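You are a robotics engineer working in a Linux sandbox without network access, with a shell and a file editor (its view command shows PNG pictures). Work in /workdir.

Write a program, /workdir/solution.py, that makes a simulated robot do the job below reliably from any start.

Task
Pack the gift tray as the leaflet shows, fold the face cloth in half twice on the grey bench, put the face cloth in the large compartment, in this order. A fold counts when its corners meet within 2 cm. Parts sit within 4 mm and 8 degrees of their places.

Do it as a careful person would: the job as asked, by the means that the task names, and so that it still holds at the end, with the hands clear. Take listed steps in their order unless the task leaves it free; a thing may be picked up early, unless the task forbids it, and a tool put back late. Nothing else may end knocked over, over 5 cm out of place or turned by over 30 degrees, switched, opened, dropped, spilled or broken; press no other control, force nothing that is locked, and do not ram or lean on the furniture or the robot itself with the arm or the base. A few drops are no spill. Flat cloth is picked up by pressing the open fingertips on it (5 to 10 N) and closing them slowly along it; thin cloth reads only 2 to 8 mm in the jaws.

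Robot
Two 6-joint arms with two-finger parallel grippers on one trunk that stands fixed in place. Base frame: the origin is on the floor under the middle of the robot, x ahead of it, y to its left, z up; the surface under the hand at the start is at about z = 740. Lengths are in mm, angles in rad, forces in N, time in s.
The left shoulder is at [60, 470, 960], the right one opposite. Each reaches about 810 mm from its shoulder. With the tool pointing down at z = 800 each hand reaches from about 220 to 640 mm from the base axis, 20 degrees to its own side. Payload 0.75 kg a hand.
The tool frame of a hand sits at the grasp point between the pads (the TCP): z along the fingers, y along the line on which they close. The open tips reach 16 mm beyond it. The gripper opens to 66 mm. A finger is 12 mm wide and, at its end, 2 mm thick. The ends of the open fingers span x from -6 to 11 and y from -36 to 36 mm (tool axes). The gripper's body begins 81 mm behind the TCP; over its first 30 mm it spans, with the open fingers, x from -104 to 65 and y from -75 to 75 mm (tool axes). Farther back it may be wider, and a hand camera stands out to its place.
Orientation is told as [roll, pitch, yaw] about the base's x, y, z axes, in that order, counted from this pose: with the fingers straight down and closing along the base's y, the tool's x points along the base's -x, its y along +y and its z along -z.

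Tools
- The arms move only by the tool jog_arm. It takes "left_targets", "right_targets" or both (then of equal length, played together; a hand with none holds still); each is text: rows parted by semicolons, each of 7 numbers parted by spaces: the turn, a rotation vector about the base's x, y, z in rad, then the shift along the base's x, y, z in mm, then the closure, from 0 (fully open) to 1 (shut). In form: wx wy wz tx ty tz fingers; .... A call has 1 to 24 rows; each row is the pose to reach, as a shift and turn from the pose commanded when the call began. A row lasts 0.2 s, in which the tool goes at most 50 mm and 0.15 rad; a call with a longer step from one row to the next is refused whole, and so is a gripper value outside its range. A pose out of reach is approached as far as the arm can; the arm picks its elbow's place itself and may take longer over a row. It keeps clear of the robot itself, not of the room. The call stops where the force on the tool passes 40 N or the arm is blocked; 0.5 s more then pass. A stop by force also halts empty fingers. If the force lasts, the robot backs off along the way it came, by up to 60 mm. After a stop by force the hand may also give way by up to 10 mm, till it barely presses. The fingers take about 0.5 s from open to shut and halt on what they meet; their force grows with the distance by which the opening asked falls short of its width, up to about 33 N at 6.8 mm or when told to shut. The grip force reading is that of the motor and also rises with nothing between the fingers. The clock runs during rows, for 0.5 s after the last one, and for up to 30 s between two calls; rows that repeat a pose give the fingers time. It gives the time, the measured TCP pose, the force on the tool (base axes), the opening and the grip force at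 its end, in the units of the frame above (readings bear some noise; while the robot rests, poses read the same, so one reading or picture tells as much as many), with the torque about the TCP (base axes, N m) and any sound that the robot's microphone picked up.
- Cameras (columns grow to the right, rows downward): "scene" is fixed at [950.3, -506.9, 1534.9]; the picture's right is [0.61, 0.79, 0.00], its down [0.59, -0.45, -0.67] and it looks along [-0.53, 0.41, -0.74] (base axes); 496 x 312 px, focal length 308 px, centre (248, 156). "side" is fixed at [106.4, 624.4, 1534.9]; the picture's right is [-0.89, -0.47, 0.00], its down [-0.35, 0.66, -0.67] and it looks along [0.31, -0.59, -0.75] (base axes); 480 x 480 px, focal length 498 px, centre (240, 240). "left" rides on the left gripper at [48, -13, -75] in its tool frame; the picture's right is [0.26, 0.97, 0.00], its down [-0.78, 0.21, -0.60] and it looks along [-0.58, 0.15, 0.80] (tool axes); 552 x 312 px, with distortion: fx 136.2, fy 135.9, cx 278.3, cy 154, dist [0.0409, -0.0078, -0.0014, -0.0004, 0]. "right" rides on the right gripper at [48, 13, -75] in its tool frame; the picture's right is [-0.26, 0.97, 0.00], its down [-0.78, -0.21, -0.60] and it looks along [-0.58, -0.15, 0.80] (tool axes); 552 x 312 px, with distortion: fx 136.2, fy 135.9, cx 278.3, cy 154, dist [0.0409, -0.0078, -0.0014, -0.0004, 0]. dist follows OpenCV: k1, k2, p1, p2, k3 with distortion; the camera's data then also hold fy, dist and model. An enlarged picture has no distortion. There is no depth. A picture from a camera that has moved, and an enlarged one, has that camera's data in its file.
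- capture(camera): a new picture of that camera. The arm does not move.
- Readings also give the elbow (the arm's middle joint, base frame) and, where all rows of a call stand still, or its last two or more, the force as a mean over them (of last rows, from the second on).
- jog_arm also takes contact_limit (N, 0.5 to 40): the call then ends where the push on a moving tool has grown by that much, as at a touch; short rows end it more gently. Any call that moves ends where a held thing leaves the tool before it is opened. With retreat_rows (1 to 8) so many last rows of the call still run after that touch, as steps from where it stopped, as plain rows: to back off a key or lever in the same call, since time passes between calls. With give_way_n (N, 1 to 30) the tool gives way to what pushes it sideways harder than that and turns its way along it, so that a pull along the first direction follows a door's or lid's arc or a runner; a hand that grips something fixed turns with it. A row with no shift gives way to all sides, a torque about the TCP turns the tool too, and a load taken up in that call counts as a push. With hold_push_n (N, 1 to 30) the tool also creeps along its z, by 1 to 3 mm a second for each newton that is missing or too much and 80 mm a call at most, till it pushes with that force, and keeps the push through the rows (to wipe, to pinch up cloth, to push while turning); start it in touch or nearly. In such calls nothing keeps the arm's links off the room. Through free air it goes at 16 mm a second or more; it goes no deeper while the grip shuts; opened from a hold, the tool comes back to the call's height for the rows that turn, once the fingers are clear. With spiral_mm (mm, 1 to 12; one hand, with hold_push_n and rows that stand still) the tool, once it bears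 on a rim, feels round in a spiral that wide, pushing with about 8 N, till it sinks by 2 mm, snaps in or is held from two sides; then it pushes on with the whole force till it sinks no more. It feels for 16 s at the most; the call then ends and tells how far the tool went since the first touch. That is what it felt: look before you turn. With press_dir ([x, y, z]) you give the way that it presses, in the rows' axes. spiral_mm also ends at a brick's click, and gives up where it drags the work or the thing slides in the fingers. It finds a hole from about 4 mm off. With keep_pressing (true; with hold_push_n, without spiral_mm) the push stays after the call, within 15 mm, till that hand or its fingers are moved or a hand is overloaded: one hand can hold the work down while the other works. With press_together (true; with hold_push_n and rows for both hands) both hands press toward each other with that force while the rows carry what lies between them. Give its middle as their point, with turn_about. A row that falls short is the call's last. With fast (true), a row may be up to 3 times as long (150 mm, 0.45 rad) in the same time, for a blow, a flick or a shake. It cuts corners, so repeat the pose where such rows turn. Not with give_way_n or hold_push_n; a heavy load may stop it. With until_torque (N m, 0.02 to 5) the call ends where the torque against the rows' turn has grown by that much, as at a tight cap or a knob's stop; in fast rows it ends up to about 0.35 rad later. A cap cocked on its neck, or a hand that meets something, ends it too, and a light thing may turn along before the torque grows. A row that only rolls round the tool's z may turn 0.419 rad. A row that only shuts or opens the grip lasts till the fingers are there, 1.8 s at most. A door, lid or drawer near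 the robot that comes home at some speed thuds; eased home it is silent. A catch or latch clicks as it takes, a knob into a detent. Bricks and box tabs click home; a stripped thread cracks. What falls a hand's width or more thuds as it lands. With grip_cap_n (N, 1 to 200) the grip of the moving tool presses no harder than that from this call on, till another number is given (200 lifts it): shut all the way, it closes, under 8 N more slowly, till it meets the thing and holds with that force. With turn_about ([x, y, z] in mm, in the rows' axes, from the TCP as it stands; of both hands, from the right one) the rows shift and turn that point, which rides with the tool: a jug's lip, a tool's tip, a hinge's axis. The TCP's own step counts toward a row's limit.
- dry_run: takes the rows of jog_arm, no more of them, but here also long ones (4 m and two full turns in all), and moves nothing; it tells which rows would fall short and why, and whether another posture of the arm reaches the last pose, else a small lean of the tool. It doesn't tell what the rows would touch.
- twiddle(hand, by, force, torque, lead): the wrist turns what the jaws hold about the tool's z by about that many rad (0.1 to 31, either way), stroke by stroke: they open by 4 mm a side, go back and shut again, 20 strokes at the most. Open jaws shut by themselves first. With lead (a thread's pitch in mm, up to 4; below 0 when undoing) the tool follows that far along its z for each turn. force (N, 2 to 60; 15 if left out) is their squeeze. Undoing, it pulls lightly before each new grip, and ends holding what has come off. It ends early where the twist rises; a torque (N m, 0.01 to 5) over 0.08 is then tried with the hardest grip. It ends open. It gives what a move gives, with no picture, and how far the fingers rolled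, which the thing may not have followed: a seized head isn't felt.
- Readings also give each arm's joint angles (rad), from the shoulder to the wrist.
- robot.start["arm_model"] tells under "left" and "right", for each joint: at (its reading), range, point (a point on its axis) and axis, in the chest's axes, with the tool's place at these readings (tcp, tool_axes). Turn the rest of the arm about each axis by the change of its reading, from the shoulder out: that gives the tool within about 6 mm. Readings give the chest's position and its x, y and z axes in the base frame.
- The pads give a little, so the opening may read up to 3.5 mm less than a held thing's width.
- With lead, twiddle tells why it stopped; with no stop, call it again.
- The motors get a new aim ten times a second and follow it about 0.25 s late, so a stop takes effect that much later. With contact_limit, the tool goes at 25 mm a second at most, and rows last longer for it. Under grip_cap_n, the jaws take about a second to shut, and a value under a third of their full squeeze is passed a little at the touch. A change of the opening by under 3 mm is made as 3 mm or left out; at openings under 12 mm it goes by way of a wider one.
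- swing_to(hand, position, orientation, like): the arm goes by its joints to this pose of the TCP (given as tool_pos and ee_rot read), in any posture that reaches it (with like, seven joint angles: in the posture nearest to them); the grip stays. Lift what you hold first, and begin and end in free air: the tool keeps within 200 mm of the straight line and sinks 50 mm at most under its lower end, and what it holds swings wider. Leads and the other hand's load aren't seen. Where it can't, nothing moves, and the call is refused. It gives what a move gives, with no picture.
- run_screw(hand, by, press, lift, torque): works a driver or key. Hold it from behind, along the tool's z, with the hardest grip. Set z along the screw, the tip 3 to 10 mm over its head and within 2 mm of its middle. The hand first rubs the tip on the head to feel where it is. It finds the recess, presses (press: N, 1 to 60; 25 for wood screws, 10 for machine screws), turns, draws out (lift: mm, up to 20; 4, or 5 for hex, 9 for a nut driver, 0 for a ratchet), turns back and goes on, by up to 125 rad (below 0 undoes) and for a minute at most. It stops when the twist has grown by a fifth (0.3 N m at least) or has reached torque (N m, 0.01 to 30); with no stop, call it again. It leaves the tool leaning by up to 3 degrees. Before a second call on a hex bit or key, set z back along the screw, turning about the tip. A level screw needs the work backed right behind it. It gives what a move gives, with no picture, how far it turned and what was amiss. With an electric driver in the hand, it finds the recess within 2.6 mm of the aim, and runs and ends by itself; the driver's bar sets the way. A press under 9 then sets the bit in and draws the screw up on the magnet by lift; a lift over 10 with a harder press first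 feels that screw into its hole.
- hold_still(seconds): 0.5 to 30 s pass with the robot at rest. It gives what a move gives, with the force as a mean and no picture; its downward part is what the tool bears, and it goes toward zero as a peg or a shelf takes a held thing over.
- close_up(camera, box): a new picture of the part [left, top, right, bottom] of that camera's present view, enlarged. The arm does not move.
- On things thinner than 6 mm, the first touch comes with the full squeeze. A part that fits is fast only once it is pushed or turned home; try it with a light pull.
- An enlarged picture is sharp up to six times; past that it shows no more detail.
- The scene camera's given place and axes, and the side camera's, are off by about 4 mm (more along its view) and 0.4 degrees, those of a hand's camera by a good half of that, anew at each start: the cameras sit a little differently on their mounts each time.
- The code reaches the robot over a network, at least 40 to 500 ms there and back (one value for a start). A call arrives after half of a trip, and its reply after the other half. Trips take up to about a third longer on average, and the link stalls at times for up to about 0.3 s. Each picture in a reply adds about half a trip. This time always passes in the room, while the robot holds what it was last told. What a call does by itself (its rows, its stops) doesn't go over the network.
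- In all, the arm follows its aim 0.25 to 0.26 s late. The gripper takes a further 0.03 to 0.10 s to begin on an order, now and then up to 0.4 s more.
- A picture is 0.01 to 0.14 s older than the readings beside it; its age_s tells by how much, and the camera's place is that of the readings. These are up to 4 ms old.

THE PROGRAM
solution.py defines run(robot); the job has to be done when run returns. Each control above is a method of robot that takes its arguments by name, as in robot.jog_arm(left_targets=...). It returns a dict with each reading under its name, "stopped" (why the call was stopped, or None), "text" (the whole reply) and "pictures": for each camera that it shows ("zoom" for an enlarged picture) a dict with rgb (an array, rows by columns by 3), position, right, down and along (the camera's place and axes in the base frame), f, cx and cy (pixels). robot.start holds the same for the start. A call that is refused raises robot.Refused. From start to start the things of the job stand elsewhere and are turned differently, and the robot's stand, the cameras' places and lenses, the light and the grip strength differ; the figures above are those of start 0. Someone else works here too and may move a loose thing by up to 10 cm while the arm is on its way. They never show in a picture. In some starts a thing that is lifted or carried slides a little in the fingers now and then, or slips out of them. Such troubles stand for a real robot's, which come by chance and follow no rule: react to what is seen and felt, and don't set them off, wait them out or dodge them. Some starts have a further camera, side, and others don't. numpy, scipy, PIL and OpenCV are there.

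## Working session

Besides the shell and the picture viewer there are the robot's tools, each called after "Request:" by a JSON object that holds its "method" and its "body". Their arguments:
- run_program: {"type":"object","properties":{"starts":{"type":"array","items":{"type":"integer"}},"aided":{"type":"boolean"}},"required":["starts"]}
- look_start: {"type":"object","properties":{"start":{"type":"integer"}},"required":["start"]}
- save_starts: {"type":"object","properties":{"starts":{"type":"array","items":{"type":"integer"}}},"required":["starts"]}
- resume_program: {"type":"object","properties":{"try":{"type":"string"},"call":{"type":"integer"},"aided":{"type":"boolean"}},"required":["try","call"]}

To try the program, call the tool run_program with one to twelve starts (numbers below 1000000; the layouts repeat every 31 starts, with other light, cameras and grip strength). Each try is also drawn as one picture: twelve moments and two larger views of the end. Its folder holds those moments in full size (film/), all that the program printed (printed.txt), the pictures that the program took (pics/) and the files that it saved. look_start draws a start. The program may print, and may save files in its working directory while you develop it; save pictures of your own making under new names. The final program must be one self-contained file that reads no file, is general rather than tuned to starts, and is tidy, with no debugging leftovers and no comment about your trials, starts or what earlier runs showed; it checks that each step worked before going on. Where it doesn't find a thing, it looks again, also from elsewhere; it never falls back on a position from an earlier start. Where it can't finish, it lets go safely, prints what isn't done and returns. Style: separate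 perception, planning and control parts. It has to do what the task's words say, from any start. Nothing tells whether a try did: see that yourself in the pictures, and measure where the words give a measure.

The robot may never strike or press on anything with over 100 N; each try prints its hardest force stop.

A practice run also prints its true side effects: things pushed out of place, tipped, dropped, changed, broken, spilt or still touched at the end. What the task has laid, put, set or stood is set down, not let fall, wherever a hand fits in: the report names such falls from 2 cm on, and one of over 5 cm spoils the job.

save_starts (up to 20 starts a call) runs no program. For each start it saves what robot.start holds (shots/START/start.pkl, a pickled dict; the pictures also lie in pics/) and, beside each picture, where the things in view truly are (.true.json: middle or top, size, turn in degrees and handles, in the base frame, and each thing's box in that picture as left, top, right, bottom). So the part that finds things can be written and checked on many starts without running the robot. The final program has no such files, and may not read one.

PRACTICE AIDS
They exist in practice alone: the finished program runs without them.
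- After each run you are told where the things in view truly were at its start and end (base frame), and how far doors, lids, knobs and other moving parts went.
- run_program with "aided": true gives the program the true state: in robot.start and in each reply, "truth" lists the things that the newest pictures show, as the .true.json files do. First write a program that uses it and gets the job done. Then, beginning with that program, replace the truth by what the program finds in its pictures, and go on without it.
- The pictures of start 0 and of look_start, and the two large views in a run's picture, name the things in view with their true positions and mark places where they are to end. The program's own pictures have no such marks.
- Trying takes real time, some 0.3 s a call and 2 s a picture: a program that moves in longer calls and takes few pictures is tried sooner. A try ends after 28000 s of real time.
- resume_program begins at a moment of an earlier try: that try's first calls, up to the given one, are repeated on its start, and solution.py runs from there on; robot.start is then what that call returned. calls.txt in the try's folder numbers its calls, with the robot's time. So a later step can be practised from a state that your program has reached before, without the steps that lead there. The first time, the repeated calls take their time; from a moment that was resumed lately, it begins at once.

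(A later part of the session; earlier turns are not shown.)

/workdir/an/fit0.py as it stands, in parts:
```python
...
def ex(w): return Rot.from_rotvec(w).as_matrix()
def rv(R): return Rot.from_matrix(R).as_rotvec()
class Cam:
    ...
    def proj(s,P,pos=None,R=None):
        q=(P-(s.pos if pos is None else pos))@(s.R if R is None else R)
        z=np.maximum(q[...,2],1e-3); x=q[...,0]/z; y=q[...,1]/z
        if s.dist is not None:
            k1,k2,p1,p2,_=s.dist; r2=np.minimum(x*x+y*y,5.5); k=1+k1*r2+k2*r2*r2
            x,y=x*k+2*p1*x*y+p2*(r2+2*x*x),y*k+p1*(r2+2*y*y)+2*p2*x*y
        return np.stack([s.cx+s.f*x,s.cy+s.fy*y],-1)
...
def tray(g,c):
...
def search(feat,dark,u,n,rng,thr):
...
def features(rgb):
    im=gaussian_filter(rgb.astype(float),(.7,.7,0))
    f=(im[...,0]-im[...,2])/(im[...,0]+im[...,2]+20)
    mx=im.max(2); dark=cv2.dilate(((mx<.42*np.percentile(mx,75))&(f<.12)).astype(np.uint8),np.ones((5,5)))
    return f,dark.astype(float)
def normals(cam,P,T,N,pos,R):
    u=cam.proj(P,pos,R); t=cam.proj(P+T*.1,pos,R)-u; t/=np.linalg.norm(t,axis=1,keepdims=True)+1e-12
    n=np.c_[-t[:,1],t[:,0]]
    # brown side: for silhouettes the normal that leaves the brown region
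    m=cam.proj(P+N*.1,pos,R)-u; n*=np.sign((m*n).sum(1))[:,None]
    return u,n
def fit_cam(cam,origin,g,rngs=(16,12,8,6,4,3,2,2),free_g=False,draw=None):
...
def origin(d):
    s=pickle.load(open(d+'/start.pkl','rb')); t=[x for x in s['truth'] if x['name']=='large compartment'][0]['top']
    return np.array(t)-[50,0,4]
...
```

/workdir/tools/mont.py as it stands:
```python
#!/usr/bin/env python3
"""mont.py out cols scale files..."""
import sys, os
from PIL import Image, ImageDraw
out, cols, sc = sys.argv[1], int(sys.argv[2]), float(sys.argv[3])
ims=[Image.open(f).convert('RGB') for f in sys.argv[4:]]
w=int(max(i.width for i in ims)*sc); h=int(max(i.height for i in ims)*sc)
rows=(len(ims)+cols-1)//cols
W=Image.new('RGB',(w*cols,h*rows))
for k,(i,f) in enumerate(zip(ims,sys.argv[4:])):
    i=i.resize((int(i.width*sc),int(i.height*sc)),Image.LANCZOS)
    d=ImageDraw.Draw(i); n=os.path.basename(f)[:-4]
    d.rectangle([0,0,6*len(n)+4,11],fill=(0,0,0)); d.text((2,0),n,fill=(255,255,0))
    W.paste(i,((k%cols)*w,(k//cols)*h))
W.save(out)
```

View /workdir/tmp/a.png

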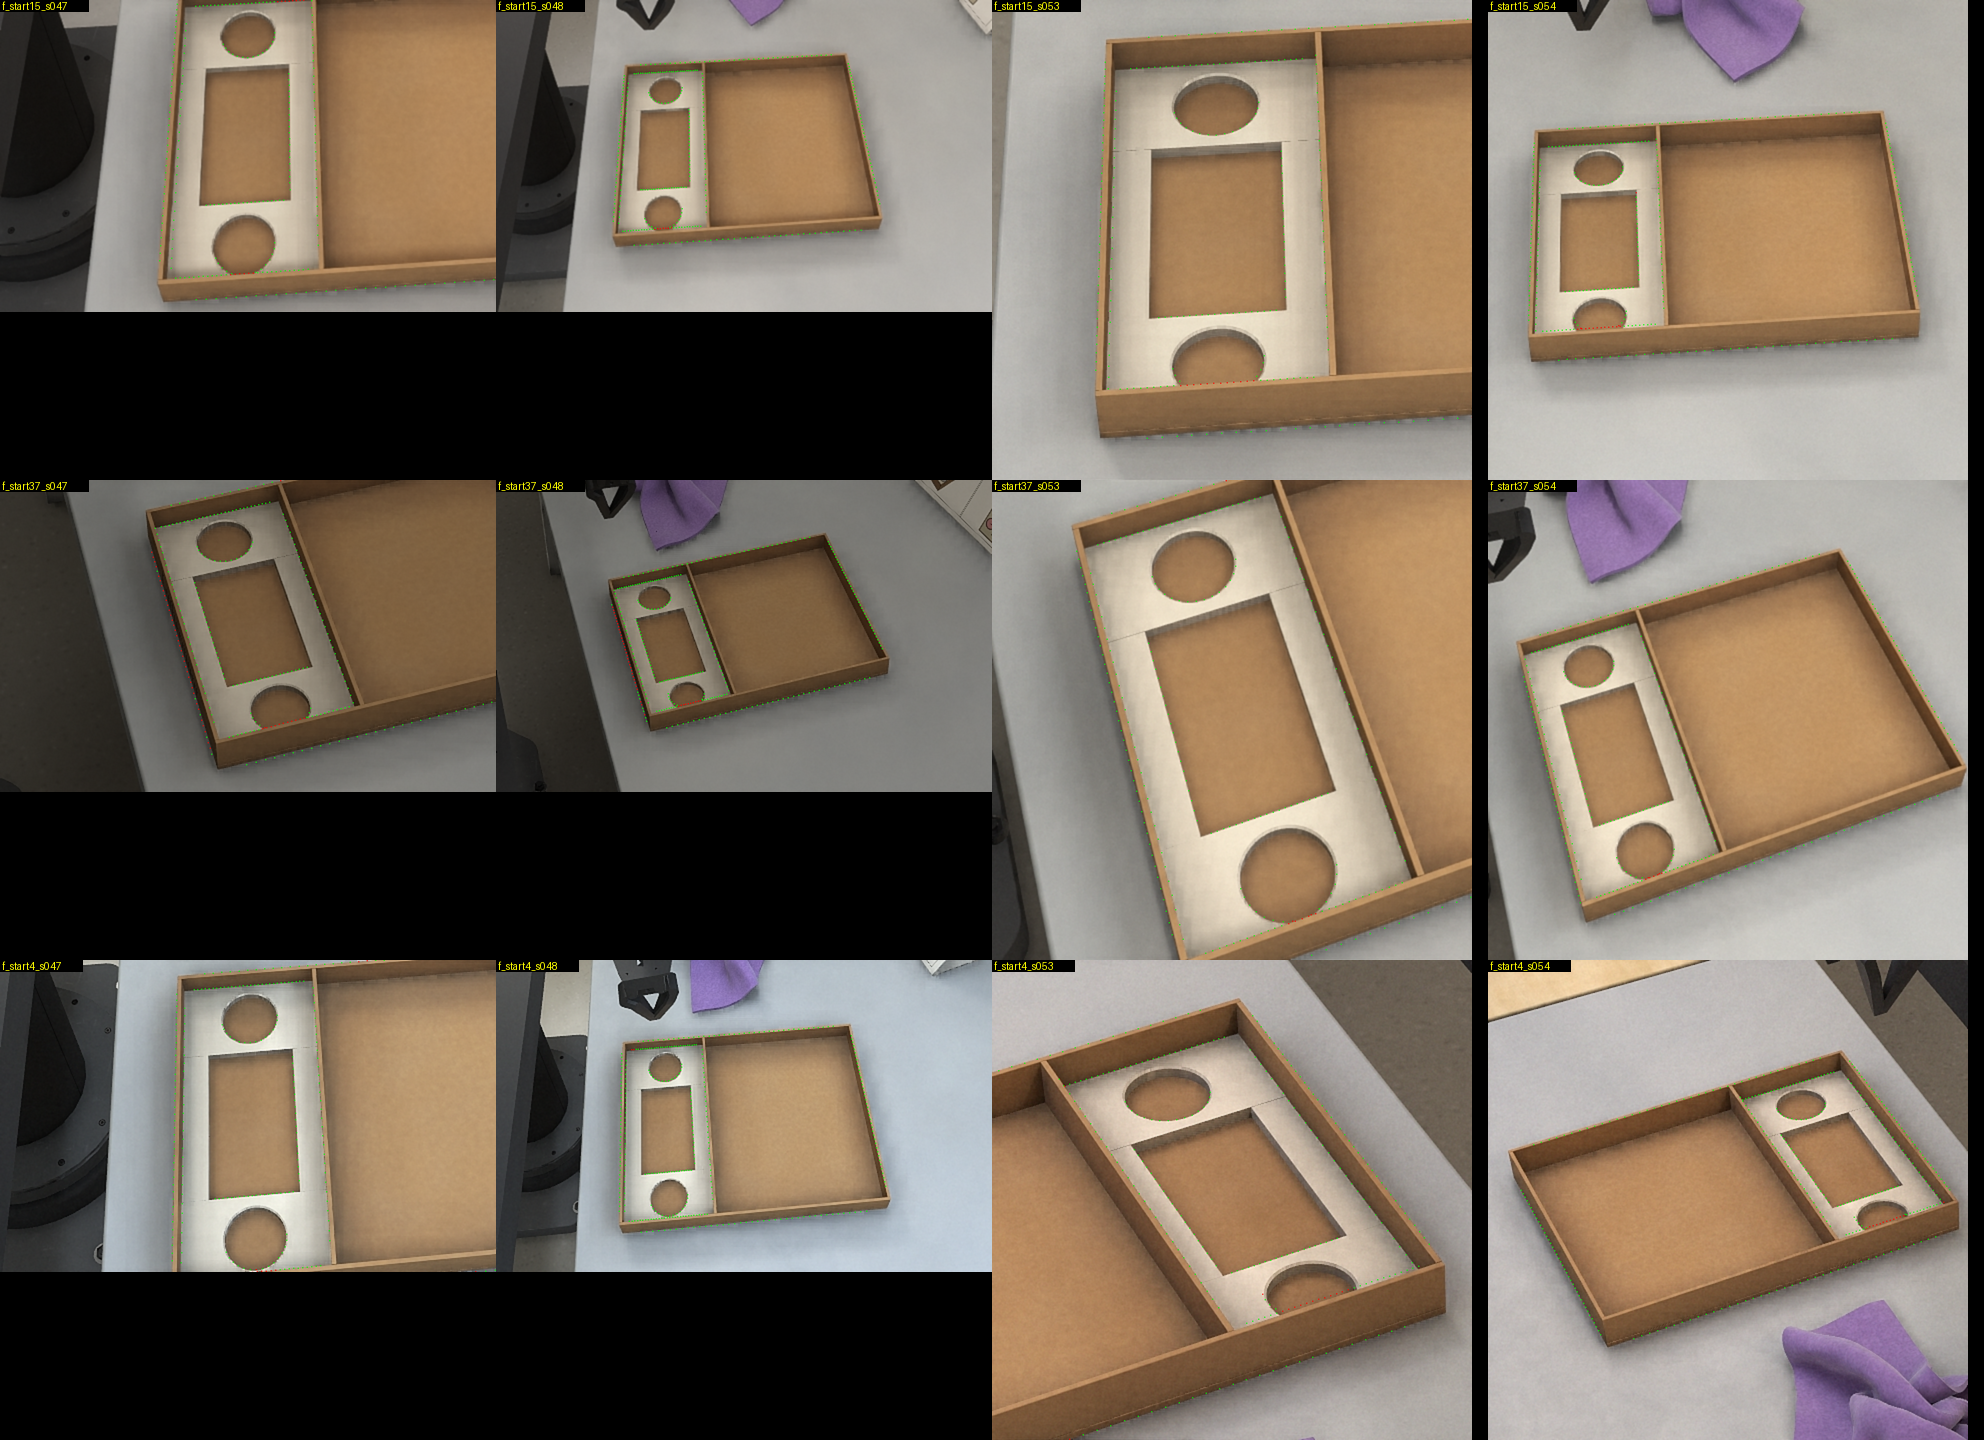

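```bash
cd /workdir; cat > an/fit1.py <<'EOF'
import sys; sys.path.insert(0,'an')
from fit0 import *
np.set_printoptions(precision=2,suppress=True,linewidth=200)
out=[]
for d in sorted(glob.glob('runs/005_*')):
    print(d)
    for f in sorted(glob.glob(d+'/s*_r.pkl')+glob.glob(d+'/s*_rz.pkl')):
        p=pickle.load(open(f,'rb')); c=Cam(p)
        r=fit_cam(c,origin(d),[12,30.2,52.2,20.3,79,-93,0],rngs=(20,16,16,12,8,6,4,3,2,2),draw='tmp/g_%s_%s.png'%(d[9:],f.split('/')[-1][:4]))
        st=p['state']; tcp=np.array(st['right_tool_pos'])
        if r:
            x=r[0]; dt=c.pos+x[:3]+ex(x[3:])@(tcp-c.pos)-tcp
            print(f[-12:],tcp.round(),'q',np.array(st['right_joint angles'])[[0,1,3,4,5,6]],'dtcp',dt,'rot',np.degrees(x[3:]),r[2],round(r[3],2))
EOF
rm tmp/f_*; python3 an/fit1.py; tools/mont.py tmp/a.png 4 0.45 tmp/g_start15*.png
```

```text
runs/005_start15
5/s002_r.pkl [ 330. -350.  941.] q [ 0.41 -0.11  2.11  0.01  1.16  0.4 ] dtcp [-0.92 -1.42 -4.61] rot [-1.01  0.24 -0.27] 297 0.22
5/s005_r.pkl [ 333. -354.  849.] q [0.4  0.05 2.29 0.01 0.78 0.4 ] dtcp [ 3.29 -2.72 -1.44] rot [-0.87  1.24 -0.41] 267 0.24
/s007_rz.pkl [ 333. -354.  849.] q [0.4  0.05 2.29 0.01 0.78 0.4 ] dtcp [ 4.17 -2.3  -1.86] rot [-0.95  1.63 -0.56] 247 0.37
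5/s010_r.pkl [ 329. -355.  837.] q [ 0.4   0.09  2.29  0.01  0.77 -1.17] dtcp [ 0.67  1.89 -1.99] rot [-0.63  1.28 -0.21] 204 0.25
5/s013_r.pkl [ 336. -351.  793.] q [ 0.4   0.23  2.3   0.01  0.61 -1.18] dtcp [ 1.73  2.76 -1.71] rot [-0.74  1.43 -0.16] 157 0.3
/s015_rz.pkl [ 336. -351.  793.] q [ 0.4   0.23  2.3   0.01  0.61 -1.18] dtcp [ 1.39  2.92 -1.51] rot [-1.16  1.19 -0.34] 130 0.32
5/s018_r.pkl [ 329. -274.  805.] q [ 0.63  0.27  2.16 -0.01  0.72 -0.94] dtcp [ 2.45 -1.02 -1.12] rot [-1.11  1.43 -0.33] 105 0.17
5/s021_r.pkl [ 331. -427.  806.] q [ 0.16  0.15  2.37 -0.    0.65 -1.41] dtcp [ 0.83  4.03 -1.31] rot [-0.25  1.64 -0.46] 289 0.37
5/s024_r.pkl [ 328. -388.  822.] q [ 0.29  0.12  2.32  0.02  0.75 -3.06] dtcp [-4.   -0.2  -0.98] rot [-0.43  1.7  -0.2 ] 208 0.18
5/s027_r.pkl [ 328. -386.  823.] q [ 0.3   0.12  2.31  0.01  0.75 -3.06] dtcp [-4.01 -0.46 -0.88] rot [-0.5   1.64 -0.23] 210 0.23
5/s030_r.pkl [ 329. -384.  824.] q [ 0.31  0.12  2.31  0.    0.75 -3.06] dtcp [-3.71  0.89 -0.34] rot [-1.09  1.72 -0.27] 207 0.21
5/s033_r.pkl [ 478. -352.  843.] q [ 0.27  0.3   1.98  0.02  0.56 -0.54] dtcp [ 3.63  0.63 -1.1 ] rot [-0.19  1.29  0.05] 80 0.06
5/s036_r.pkl [335. -32. 840.] q [ 1.02  0.71  1.23 -0.02  1.22  1.02] dtcp [  5.03 -10.12  -2.47] rot [-1.69  0.54  0.03] 250 0.26
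5/s039_r.pkl [332. -28. 802.] q [ 1.02  0.76  1.28 -0.01  1.1   2.08] dtcp [-2.77 -3.76  1.94] rot [-1.43  1.12  0.78] 287 0.45
5/s045_r.pkl [ 336. -292.  962.] q [ 0.59 -0.05  1.96 -0.03  1.22  0.58] dtcp [-1.74 -0.33 -5.91] rot [-1.94 -0.09 -0.2 ] 332 0.21
runs/005_start37
7/s002_r.pkl [ 380. -351.  939.] q [0.35 0.03 1.95 0.01 1.18 0.34] dtcp [-11.14   5.15   0.05] rot [ 3.17 -0.75 -4.76] 294 0.2
7/s005_r.pkl [ 384. -352.  853.] q [0.35 0.17 2.1  0.01 0.84 0.34] dtcp [-6.07  2.74  3.24] rot [ 2.87  0.11 -5.73] 272 0.34
/s007_rz.pkl [ 384. -352.  853.] q [0.35 0.17 2.1  0.01 0.84 0.34] dtcp [-5.24  2.79  3.78] rot [ 2.84  0.57 -5.84] 263 0.37
7/s010_r.pkl [ 380. -354.  837.] q [ 0.34  0.21  2.11  0.01  0.83 -1.22] dtcp [-4.61 -4.12  3.15] rot [ 3.02  0.41 -5.54] 224 0.17
7/s013_r.pkl [ 385. -351.  792.] q [ 0.35  0.34  2.12  0.    0.69 -1.23] dtcp [-3.72 -5.17  4.15] rot [ 2.55  0.64 -5.9 ] 172 0.3
/s015_rz.pkl [ 385. -351.  792.] q [ 0.35  0.34  2.12  0.    0.69 -1.23] dtcp [-3.58 -3.54  4.12] rot [ 2.02  0.41 -6.17] 117 0.24
7/s018_r.pkl [ 377. -274.  806.] q [ 0.56  0.36  2.   -0.01  0.79 -1.01] dtcp [-3.82 -5.16  4.64] rot [ 2.4   1.24 -5.87] 116 0.15
7/s021_r.pkl [ 381. -428.  804.] q [ 0.13  0.27  2.18  0.    0.72 -1.45] dtcp [-3.49 -3.45  3.38] rot [ 2.45 -0.02 -6.43] 267 0.35
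7/s024_r.pkl [ 378. -390.  820.] q [ 0.24  0.25  2.13  0.02  0.82 -3.06] dtcp [ 2.89 -2.    3.51] rot [ 2.71  0.39 -5.85] 224 0.24
7/s027_r.pkl [ 378. -388.  820.] q [ 0.25  0.25  2.12  0.01  0.82 -3.06] dtcp [2.61 0.16 3.61] rot [ 2.11  0.23 -5.81] 205 0.23
7/s030_r.pkl [ 379. -386.  821.] q [ 0.26  0.25  2.12  0.    0.83 -3.06] dtcp [2.6  0.22 3.68] rot [ 2.06  0.17 -5.8 ] 205 0.24
7/s033_r.pkl [ 528. -352.  845.] q [ 0.24  0.43  1.75  0.03  0.67 -0.57] dtcp [-5.37 -5.06  4.06] rot [ 4.06  0.22 -4.98] 80 0.07
7/s036_r.pkl [334. -31. 839.] q [ 1.02  0.71  1.23 -0.02  1.22  1.03] dtcp [-107.5   449.19  155.48] rot [ -5.38 -11.47  -8.53] 134 0.35
7/s039_r.pkl [332. -28. 805.] q [ 1.02  0.76  1.27 -0.01  1.11  2.07] dtcp [-7.22  6.5  10.16] rot [ 2.38  2.89 -3.9 ] 301 0.4
7/s045_r.pkl [ 336. -290.  965.] q [ 0.59 -0.06  1.96 -0.03  1.22  0.6 ] dtcp [-14.49   4.96  -0.29] rot [ 3.11  0.06 -4.27] 314 0.3
runs/005_start4
4/s002_r.pkl [ 331. -350.  944.] q [ 0.41 -0.12  2.1   0.01  1.17  0.41] dtcp [-8.43 -0.9  -4.65] rot [-3.63 -3.92  4.53] 305 0.35
4/s005_r.pkl [ 333. -354.  849.] q [0.4  0.05 2.29 0.01 0.77 0.39] dtcp [-3.76 -0.44 -1.02] rot [-2.7  -2.38  5.58] 275 0.43
/s007_rz.pkl [ 333. -354.  849.] q [0.4  0.05 2.29 0.01 0.77 0.39] dtcp [-2.97 -0.21 -0.44] rot [-2.69 -1.76  5.57] 270 0.45
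4/s010_r.pkl [ 327. -355.  834.] q [ 0.4   0.1   2.29  0.01  0.76 -1.16] dtcp [-1.2  -3.36 -1.57] rot [-2.24 -2.    5.84] 204 0.31
4/s013_r.pkl [ 338. -349.  794.] q [ 0.41  0.23  2.29 -0.01  0.61 -1.17] dtcp [-0.79 -0.6   0.47] rot [-1.83 -1.34  6.34] 149 0.37
/s015_rz.pkl [ 338. -349.  794.] q [ 0.41  0.23  2.29 -0.01  0.61 -1.17] dtcp [-0.79 -0.1   0.17] rot [-2.72 -1.63  5.96] 118 0.44
4/s018_r.pkl [ 327. -276.  805.] q [ 0.63  0.27  2.17 -0.01  0.71 -0.93] dtcp [-0.27 -3.27 -0.21] rot [-1.52 -1.94  6.39] 126 0.3
4/s021_r.pkl [ 334. -427.  806.] q [ 0.15  0.15  2.36  0.    0.66 -1.42] dtcp [-1.66 -1.79 -0.32] rot [-2.33 -1.15  5.52] 282 0.41
4/s024_r.pkl [ 327. -387.  822.] q [ 0.29  0.13  2.31  0.02  0.76 -3.05] dtcp [ 2.1  -0.1  -0.83] rot [-2.27 -1.08  5.95] 210 0.31
4/s027_r.pkl [ 327. -385.  823.] q [ 0.3   0.12  2.31  0.01  0.76 -3.06] dtcp [ 1.9  -0.56 -0.99] rot [-2.21 -1.3   5.86] 208 0.34
4/s030_r.pkl [ 328. -384.  823.] q [ 0.31  0.12  2.31  0.    0.76 -3.06] dtcp [ 2.23 -0.37 -0.97] rot [-2.23 -1.36  5.88] 206 0.26
4/s033_r.pkl [ 479. -351.  843.] q [ 0.27  0.31  1.97  0.02  0.57 -0.54] dtcp [-4.36  1.99  1.4 ] rot [-3.1  -2.26  5.55] 97 0.15
4/s036_r.pkl [334. -30. 837.] q [ 1.02  0.72  1.22 -0.02  1.22  1.02] dtcp [-3.12 -5.05 -3.51] rot [-1.92 -4.24  4.53] 215 0.41
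4/s039_r.pkl [332. -27. 807.] q [ 1.02  0.76  1.26 -0.02  1.12  2.08] dtcp [-5.04 21.86  3.69] rot [-2.24 -2.6   4.55] 199 0.14
4/s045_r.pkl [ 334. -291.  963.] q [ 0.6  -0.06  1.97 -0.03  1.21  0.59] dtcp [-8.86  3.66 -6.4 ] rot [-4.18 -4.69  4.47] 331 0.26
```

View /workdir/tmp/a.png

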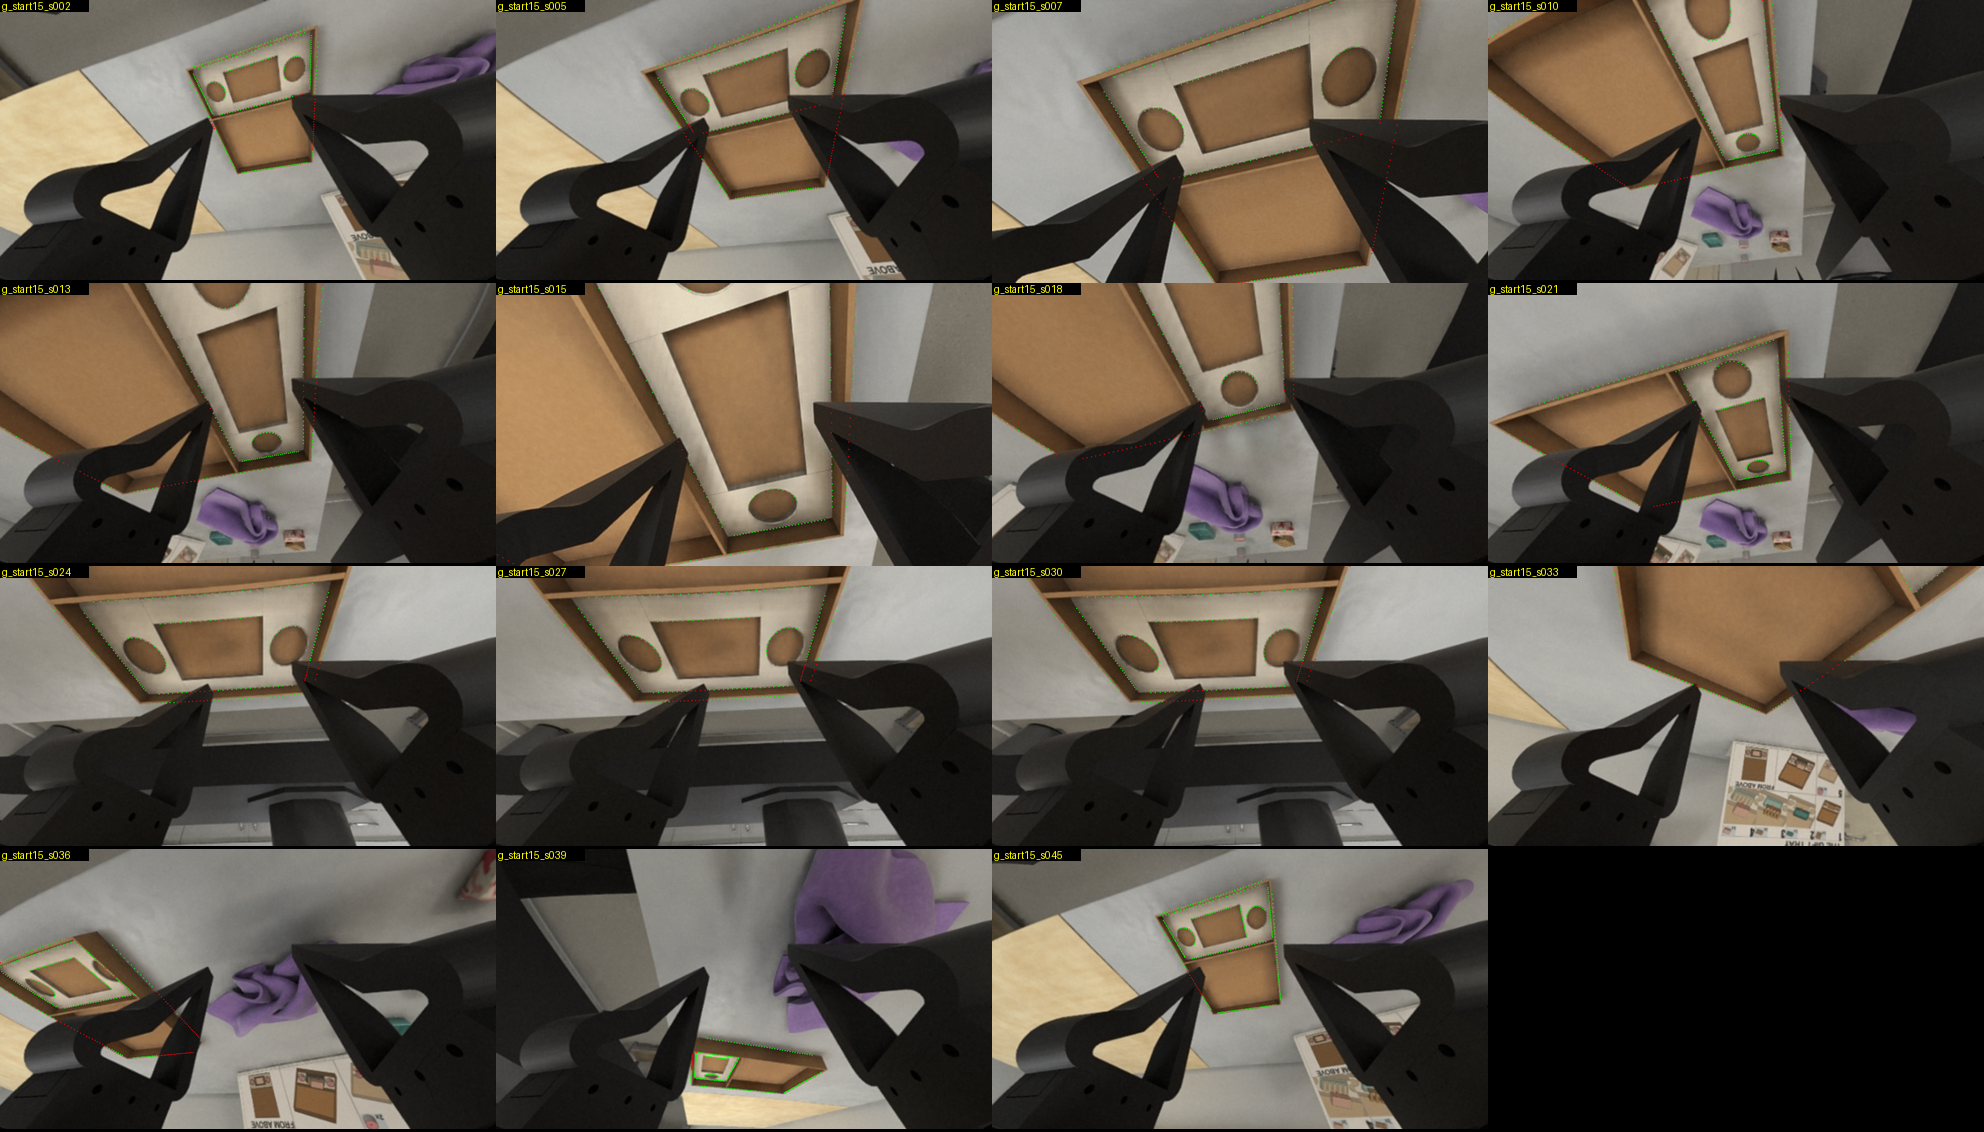

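```bash
cd /workdir; cat > an/fit2.py <<'EOF'
import sys; sys.path.insert(0,'an')
from fit0 import *
np.set_printoptions(precision=2,suppress=True,linewidth=200)
R0=np.diag([-1.,1,-1])
def rot(rpy): return Rot.from_euler('xyz',rpy).as_matrix()@R0
J=[0,1,3,4,5,6]
class Arm:
    def __init__(s,m,chest):
        s.at=np.array(m['at'])[J]; s.pt=np.array(m['point'])[J]+chest; ax=np.array(m['axis'])[J]; s.ax=ax/np.linalg.norm(ax,axis=1,keepdims=True)
        s.tcp=np.array(m['tcp'])+chest; u,_,v=np.linalg.svd(np.array(m['tool_axes']).T); s.R=u@v
    def fk(s,q):
        R=np.eye(3);t=np.zeros(3);pts=[];axs=[]
        for i in range(6):
            pts.append(R@s.pt[i]+t);axs.append(R@s.ax[i])
            E=ex(s.ax[i]*(q[i]-s.at[i])); t=R@(s.pt[i]-E@s.pt[i])+t; R=R@E
        return R@s.tcp+t,R@s.R,np.array(pts),np.array(axs)
if __name__=='__main__':
  data={}
  for d in sorted(glob.glob('runs/005_*')):
    st0=pickle.load(open(d+'/start.pkl','rb')); arm=Arm(st0['arm_model']['right'],np.array(st0['chest position']))
    L=[]
    for f in sorted(glob.glob(d+'/s*_r.pkl')+glob.glob(d+'/s*_rz.pkl')):
        p=pickle.load(open(f,'rb')); c=Cam(p); st=p['state']; q=np.array(st['right_joint angles'])[J]
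        t,R,_,_=arm.fk(q); tr=np.array(st['right_tool_pos']); Rr=rot(st['right_ee_rot'])
        print(f[-10:],'fk-read',t-tr,np.degrees(rv(R@Rr.T)),'cam in tool',Rr.T@(c.pos-tr),np.degrees(rv(Rr.T@c.R)),st['chest position'],st['chest axes'][2], st['right_wrist_force'])
    break
EOF
python3 an/fit2.py
```

```text
s002_r.pkl fk-read [ 0.05 -0.59 -0.01] [-0.   -0.    0.01] cam in tool [ 47.23  11.44 -74.54] [-25.62 -33.41 100.78] [0.1, -0.1, 959.8] [0.0, 0.0, 1.0] [6.7, 2.4, 0.8]
s005_r.pkl fk-read [-0.32 -0.39 -0.41] [-0.06  0.   -0.09] cam in tool [ 47.18  12.54 -73.99] [-25.69 -33.52 100.72] [0.1, -0.1, 959.8] [0.0, 0.0, 1.0] [1.8, 1.2, 2.9]
007_rz.pkl fk-read [-0.32 -0.39 -0.41] [-0.06  0.   -0.09] cam in tool [ 47.3   11.93 -73.2 ] [-25.97 -33.72 100.54] [0.1, -0.1, 959.8] [0.0, 0.0, 1.0] [1.8, 1.2, 2.9]
s010_r.pkl fk-read [-0.36 -0.53 -0.51] [-0.04  0.08 -0.03] cam in tool [ 48.04  12.06 -75.06] [-25.67 -33.27 100.73] [0.1, -0.1, 959.8] [0.0, 0.0, 1.0] [-3.9, -2.9, 1.2]
s013_r.pkl fk-read [ 0.34 -0.4   0.05] [-0.05 -0.11  0.  ] cam in tool [ 47.82  12.23 -74.57] [-25.56 -33.29 100.66] [0.1, -0.1, 959.8] [0.0, 0.0, 1.0] [2.1, -0.2, 3.3]
015_rz.pkl fk-read [ 0.34 -0.4   0.05] [-0.05 -0.11  0.  ] cam in tool [ 47.32  12.53 -74.07] [-25.61 -33.23 100.57] [0.1, -0.1, 959.8] [0.0, 0.0, 1.0] [2.1, -0.2, 3.3]
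s018_r.pkl fk-read [0.42 0.66 0.17] [ 0.08 -0.09 -0.  ] cam in tool [ 47.13  12.16 -75.11] [-25.62 -33.26 100.75] [0.1, -0.1, 959.8] [0.0, 0.0, 1.0] [-4.7, -4.4, 1.3]
s021_r.pkl fk-read [ 0.2   0.   -0.45] [ 0.03  0.05 -0.14] cam in tool [ 48.38  12.29 -75.12] [-25.65 -33.31 100.82] [0.1, -0.1, 959.8] [0.0, 0.0, 1.0] [6.0, 1.5, -4.0]
s024_r.pkl fk-read [-0.06 -0.14 -0.13] [-0.06 -0.05 -0.02] cam in tool [ 48.26  12.7  -75.2 ] [-25.78 -33.25 100.83] [0.1, -0.1, 959.8] [0.0, 0.0, 1.0] [-0.1, -1.6, -6.7]
s027_r.pkl fk-read [-0.25 -0.24 -0.36] [-0.05  0.07  0.07] cam in tool [ 48.34  12.62 -74.85] [-25.83 -33.25 100.77] [0.1, -0.1, 959.8] [0.0, 0.0, 1.0] [-1.0, -0.9, -5.2]
s030_r.pkl fk-read [ 0.19 -0.   -0.31] [-0.03 -0.   -0.06] cam in tool [ 48.06  12.72 -74.85] [-25.79 -33.26 100.82] [0.1, -0.1, 959.8] [0.0, 0.0, 1.0] [-2.5, -1.6, -4.0]
s033_r.pkl fk-read [ 0.1  -0.34 -0.17] [-0.05  0.04  0.02] cam in tool [ 47.3   12.12 -75.  ] [-25.57 -33.32 100.73] [0.1, -0.1, 959.8] [0.0, 0.0, 1.0] [-6.6, -2.8, 2.1]
s036_r.pkl fk-read [-0.09 -0.57 -0.97] [-0.1   0.13  0.03] cam in tool [ 47.22  13.24 -75.09] [-25.51 -33.34 100.8 ] [0.1, -0.1, 959.8] [0.0, 0.0, 1.0] [-5.4, -8.8, 0.6]
s039_r.pkl fk-read [-0.14 -0.37 -0.95] [-0.11  0.07  0.01] cam in tool [ 47.67  12.96 -74.33] [-25.71 -33.53 100.83] [0.1, -0.1, 959.8] [0.0, 0.0, 1.0] [2.1, 2.5, 3.1]
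s042_r.pkl fk-read [ 0.42 -0.65 -0.53] [-0.03  0.08 -0.07] cam in tool [ 47.55  12.01 -75.17] [-25.66 -33.23 100.74] [0.1, -0.1, 959.8] [0.0, 0.0, 1.0] [2.7, 4.9, -4.5]
s045_r.pkl fk-read [ 0.25  0.13 -0.  ] [-0.02  0.01 -0.05] cam in tool [ 47.1   12.   -75.22] [-25.47 -33.47 100.79] [0.1, -0.1, 959.8] [0.0, 0.0, 1.0] [3.0, 2.5, -2.3]
```

```bash
cd /workdir; cat > an/fit3.py <<'EOF'
import sys; sys.path.insert(0,'an')
from fit2 import *
G=[12,30.2,52.2,20.3,79,-93,0]
data=[]
for d in sorted(glob.glob('runs/005_*')):
    st0=pickle.load(open(d+'/start.pkl','rb')); arm=Arm(st0['arm_model']['right'],np.array(st0['chest position'])); L=[]; o=origin(d)
    for f in sorted(glob.glob(d+'/s*_r.pkl')+glob.glob(d+'/s*_rz.pkl')):
        if any(k in f for k in('s036','s039','s042')): continue
        p=pickle.load(open(f,'rb')); c=Cam(p); st=p['state']; q=np.array(st['right_joint angles'])[J]
        r=fit_cam(c,o,G,rngs=(20,16,16,12,8,6,4,3,2,2)); x=r[0]
        pos=c.pos+x[:3]-o; R=ex(x[3:])@c.R
        feat,dark=features(c.rgb); P,T,N,V=tray(G,pos); u,n=normals(c,P,T,N,pos,R); V&=((P-pos)@R[:,2]>10)&(P[:,2]>1)
        m,ok=search(feat,dark,u,n,2,.04); ok&=V
        L.append(dict(c=c,q=q,P=P[ok]+o,m=m[ok],n=n[ok],x=x,f=f[-10:],F=st['right_wrist_force']))
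    data.append((arm,L))
pickle.dump(data,open('tmp/cal.pkl','wb'))
EOF
python3 an/fit3.py; cat > an/fit4.py <<'EOF'
import sys; sys.path.insert(0,'an')
from fit2 import *
data=pickle.load(open('tmp/cal.pkl','rb'))
def grav(arm,q):
    t,R,pts,axs=arm.fk(q)
    ms=[(1,(pts[1]+pts[2])/2,.8),(2,(pts[2]+pts[4])/2,.75),(4,pts[4]+R[:,2]*95,.95)]
    tau=np.zeros(6)
    for j in range(6):
        for k,c,m in ms:
            if j<=k: tau[j]+=axs[j]@np.cross((c-pts[j])/1000,[0,0,-9.81*m])
    return tau
def campose(arm,v,y,mode):
    q=v['q']; c=v['c']; t,R,_,_=arm.fk(q)
    dq=y[:6].copy()
    if mode>=1: dq+=y[12:18]*grav(arm,q)
    t2,R2,_,_=arm.fk(q+dq); E=R2@R.T
    pos=t2+E@(c.pos-t)+R2@y[6:9]; RR=ex(R2@y[9:12])@E@c.R
    return pos,RR,t2,R2,t,R
for mode in (0,1):
  for arm,L in data:
    def res(y):
        out=[]
        for v in L:
            pos,RR=campose(arm,v,y,mode)[:2]
            out.append(((v['c'].proj(v['P'],pos,RR)-v['m'])*v['n']).sum(1)/3)
        return np.concatenate(out+[y[:6]/.05,y[6:9]/2,y[9:12]/.005,y[12:18]/.01])
    s=least_squares(res,np.zeros(18),loss='soft_l1',f_scale=.5,x_scale='jac'); y=s.x
    print('mode',mode,'dq',np.degrees(y[:6]),'mount',y[6:9],np.degrees(y[9:12]),'sag',np.degrees(y[12:]),'cost',s.cost)
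    for v in L:
        pos,RR,t2,R2,t,R=campose(arm,v,y,mode); c=v['c']; x=v['x']
        r=((c.proj(v['P'],pos,RR)-v['m'])*v['n']).sum(1)
        if mode==1: print('  ',v['f'],'dpos',c.pos+x[:3]-pos,'drot',np.degrees(rv(ex(x[3:])@c.R@RR.T)),'med %.2f'%np.median(abs(r)),'tcp err',t2-t)
EOF
python3 an/fit4.py
```

```text
mode 0 dq [-0.2   0.5  -1.16 -0.06  2.26  0.12] mount [-3.83 -1.38  2.9 ] [0.05 0.   0.  ] sag [0. 0. 0. 0. 0. 0.] cost 82.4470063641466
mode 0 dq [-1.36 -0.65  0.52  3.62 -0.2   1.97] mount [ 4.33  2.2  -1.55] [ 0.02 -0.21  0.01] sag [0. 0. 0. 0. 0. 0.] cost 57.092153647492864
mode 0 dq [ 1.44 -0.65  0.63 -3.63 -0.66 -1.72] mount [2.2  0.27 1.53] [ 0.01 -0.02 -0.02] sag [0. 0. 0. 0. 0. 0.] cost 100.06927358094097
mode 1 dq [-0.2   1.3  -1.33 -0.06  1.93  0.12] mount [-3.79 -1.25  0.81] [ 0.08 -0.03  0.01] sag [-0.   -0.09  0.08 -0.02 -0.2   0.  ] cost 79.74461869333163
   s002_r.pkl dpos [-6.03  1.7  -5.12] drot [-0.17 -1.36  0.03] med 0.42 tcp err [-0.48 -1.53  0.35]
   s005_r.pkl dpos [-0.84  0.18 -0.41] drot [-0.1  -0.29 -0.11] med 0.40 tcp err [-0.04 -1.29 -0.49]
   007_rz.pkl dpos [ 0.57  0.81 -0.54] drot [-0.17  0.09 -0.27] med 0.61 tcp err [-0.04 -1.29 -0.49]
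   s010_r.pkl dpos [-0.96 -0.73 -0.75] drot [ 0.02 -0.2   0.08] med 0.61 tcp err [-0.   -1.22 -0.44]
   s013_r.pkl dpos [0.28 0.22 0.19] drot [-0.11  0.02  0.12] med 0.40 tcp err [ 0.24 -1.16 -0.99]
   015_rz.pkl dpos [-0.51  0.96  0.68] drot [-0.53 -0.22 -0.05] med 0.72 tcp err [ 0.24 -1.16 -0.99]
   s018_r.pkl dpos [ 1.   -3.26  0.68] drot [-0.16  0.24 -0.03] med 1.72 tcp err [ 0.42 -1.36 -0.76]
   s021_r.pkl dpos [-0.51  1.37  0.21] drot [ 0.01  0.07 -0.17] med 0.73 tcp err [-0.07 -1.14 -0.66]
   s024_r.pkl dpos [ 0.17  0.35 -0.22] drot [-0.01  0.04  0.07] med 0.28 tcp err [-0.07 -1.1  -0.34]
   s027_r.pkl dpos [ 0.07  0.29 -0.06] drot [-0.03 -0.02  0.06] med 0.31 tcp err [-0.04 -1.18 -0.33]
   s030_r.pkl dpos [0.48 2.4  0.43] drot [-0.61  0.07  0.04] med 0.45 tcp err [-0.03 -1.21 -0.34]
   s033_r.pkl dpos [ 0.02 -0.1   0.32] drot [ 0.22 -0.11  0.32] med 0.81 tcp err [-0.06 -1.59 -2.03]
   s045_r.pkl dpos [-7.32  3.79 -6.77] drot [-0.83 -1.48  0.19] med 0.47 tcp err [-0.22 -1.85  0.15]
mode 1 dq [-1.38 -0.99  0.64  3.62  0.05  1.96] mount [ 4.3   2.2  -0.32] [ 0.03 -0.19  0.01] sag [-0.    0.03 -0.07  0.09  0.21  0.  ] cost 56.13005536390252
   s002_r.pkl dpos [-6.32  0.09 -5.29] drot [-0.07 -1.35 -0.03] med 0.71 tcp err [-2.75  2.71  3.52]
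   s005_r.pkl dpos [-1.14 -0.57 -1.05] drot [ 0.11 -0.37 -0.08] med 0.53 tcp err [-1.56  0.66  3.44]
   007_rz.pkl dpos [ 0.31 -0.43 -0.14] drot [ 0.1   0.09 -0.18] med 0.49 tcp err [-1.56  0.66  3.44]
   s010_r.pkl dpos [-0.54 -1.31 -0.84] drot [ 0.21 -0.18  0.24] med 0.49 tcp err [-1.47  0.67  3.43]
   s013_r.pkl dpos [ 0.06 -0.9   0.27] drot [0.1  0.14 0.23] med 0.51 tcp err [-0.87 -0.63  3.49]
   015_rz.pkl dpos [-0.26  1.5   0.66] drot [-0.44 -0.05 -0.03] med 0.38 tcp err [-0.87 -0.63  3.49]
   s018_r.pkl dpos [-0.08 -0.65  0.71] drot [-0.1   0.19  0.04] med 0.50 tcp err [-0.9  -0.55  3.67]
   s021_r.pkl dpos [ 0.01  0.05 -0.25] drot [-0.04  0.02 -0.32] med 0.30 tcp err [-1.2   0.45  3.28]
   s024_r.pkl dpos [-0.15 -1.37 -0.04] drot [ 0.3  -0.11  0.09] med 0.39 tcp err [-1.19  1.11  3.47]
   s027_r.pkl dpos [-0.5   1.49  0.39] drot [-0.32 -0.26  0.11] med 0.39 tcp err [-1.36  1.09  3.39]
   s030_r.pkl dpos [-0.58  1.67  0.52] drot [-0.38 -0.32  0.13] med 0.38 tcp err [-1.42  1.07  3.35]
   s033_r.pkl dpos [-0.95 -1.08 -0.11] drot [ 0.44 -0.27  0.31] med 0.56 tcp err [-0.06 -3.92  4.56]
   s045_r.pkl dpos [-8.3   0.34 -4.84] drot [-0.03 -1.32  0.22] med 0.55 tcp err [-4.09  2.02  2.87]
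mode 1 dq [ 1.44 -1.05  0.71 -3.62 -0.46 -1.74] mount [2.16 0.25 2.78] [ 0.01 -0.01 -0.02] sag [ 0.    0.04 -0.03  0.5   0.35  0.  ] cost 99.36504838014264
   s002_r.pkl dpos [-9.29  4.57 -5.76] drot [-0.84 -1.92 -0.1 ] med 0.93 tcp err [ 0.6  -4.24  2.08]
   s005_r.pkl dpos [-2.27  1.79 -1.24] drot [-0.5  -0.7  -0.12] med 0.75 tcp err [-0.27 -1.53  2.38]
   007_rz.pkl dpos [-0.72  2.06 -0.08] drot [-0.51 -0.08 -0.15] med 0.49 tcp err [-0.27 -1.53  2.38]
   s010_r.pkl dpos [-1.5   0.76 -1.12] drot [-0.27 -0.38  0.  ] med 0.65 tcp err [-0.13 -1.51  2.41]
   s013_r.pkl dpos [0.09 1.55 0.56] drot [-0.19  0.12  0.19] med 0.67 tcp err [-0.68  0.28  2.79]
   015_rz.pkl dpos [-0.65  3.26  0.9 ] drot [-1.06 -0.21 -0.19] med 0.64 tcp err [-0.68  0.28  2.79]
   s018_r.pkl dpos [ 0.41 -0.92 -0.44] drot [-0.07 -0.02  0.43] med 0.55 tcp err [-0.41 -0.13  2.97]
   s021_r.pkl dpos [-1.79  1.81  0.21] drot [-0.37 -0.15 -0.6 ] med 0.70 tcp err [-0.49 -0.77  2.44]
   s024_r.pkl dpos [ 0.65  1.84 -0.52] drot [-0.35  0.26 -0.01] med 0.46 tcp err [-0.25 -1.8   2.26]
   s027_r.pkl dpos [ 0.15  1.21 -0.52] drot [-0.27  0.05 -0.08] med 0.54 tcp err [-0.2  -1.76  2.3 ]
   s030_r.pkl dpos [ 0.24  1.32 -0.55] drot [-0.29 -0.01 -0.06] med 0.64 tcp err [-0.09 -1.68  2.37]
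   s033_r.pkl dpos [-2.22 -0.51  0.24] drot [-0.08 -0.78  0.11] med 1.09 tcp err [-2.23  3.72  3.57]
   s045_r.pkl dpos [-10.88   9.1   -8.79] drot [-1.65 -2.24  0.07] med 0.81 tcp err [ 1.18 -3.38  2.84]
```

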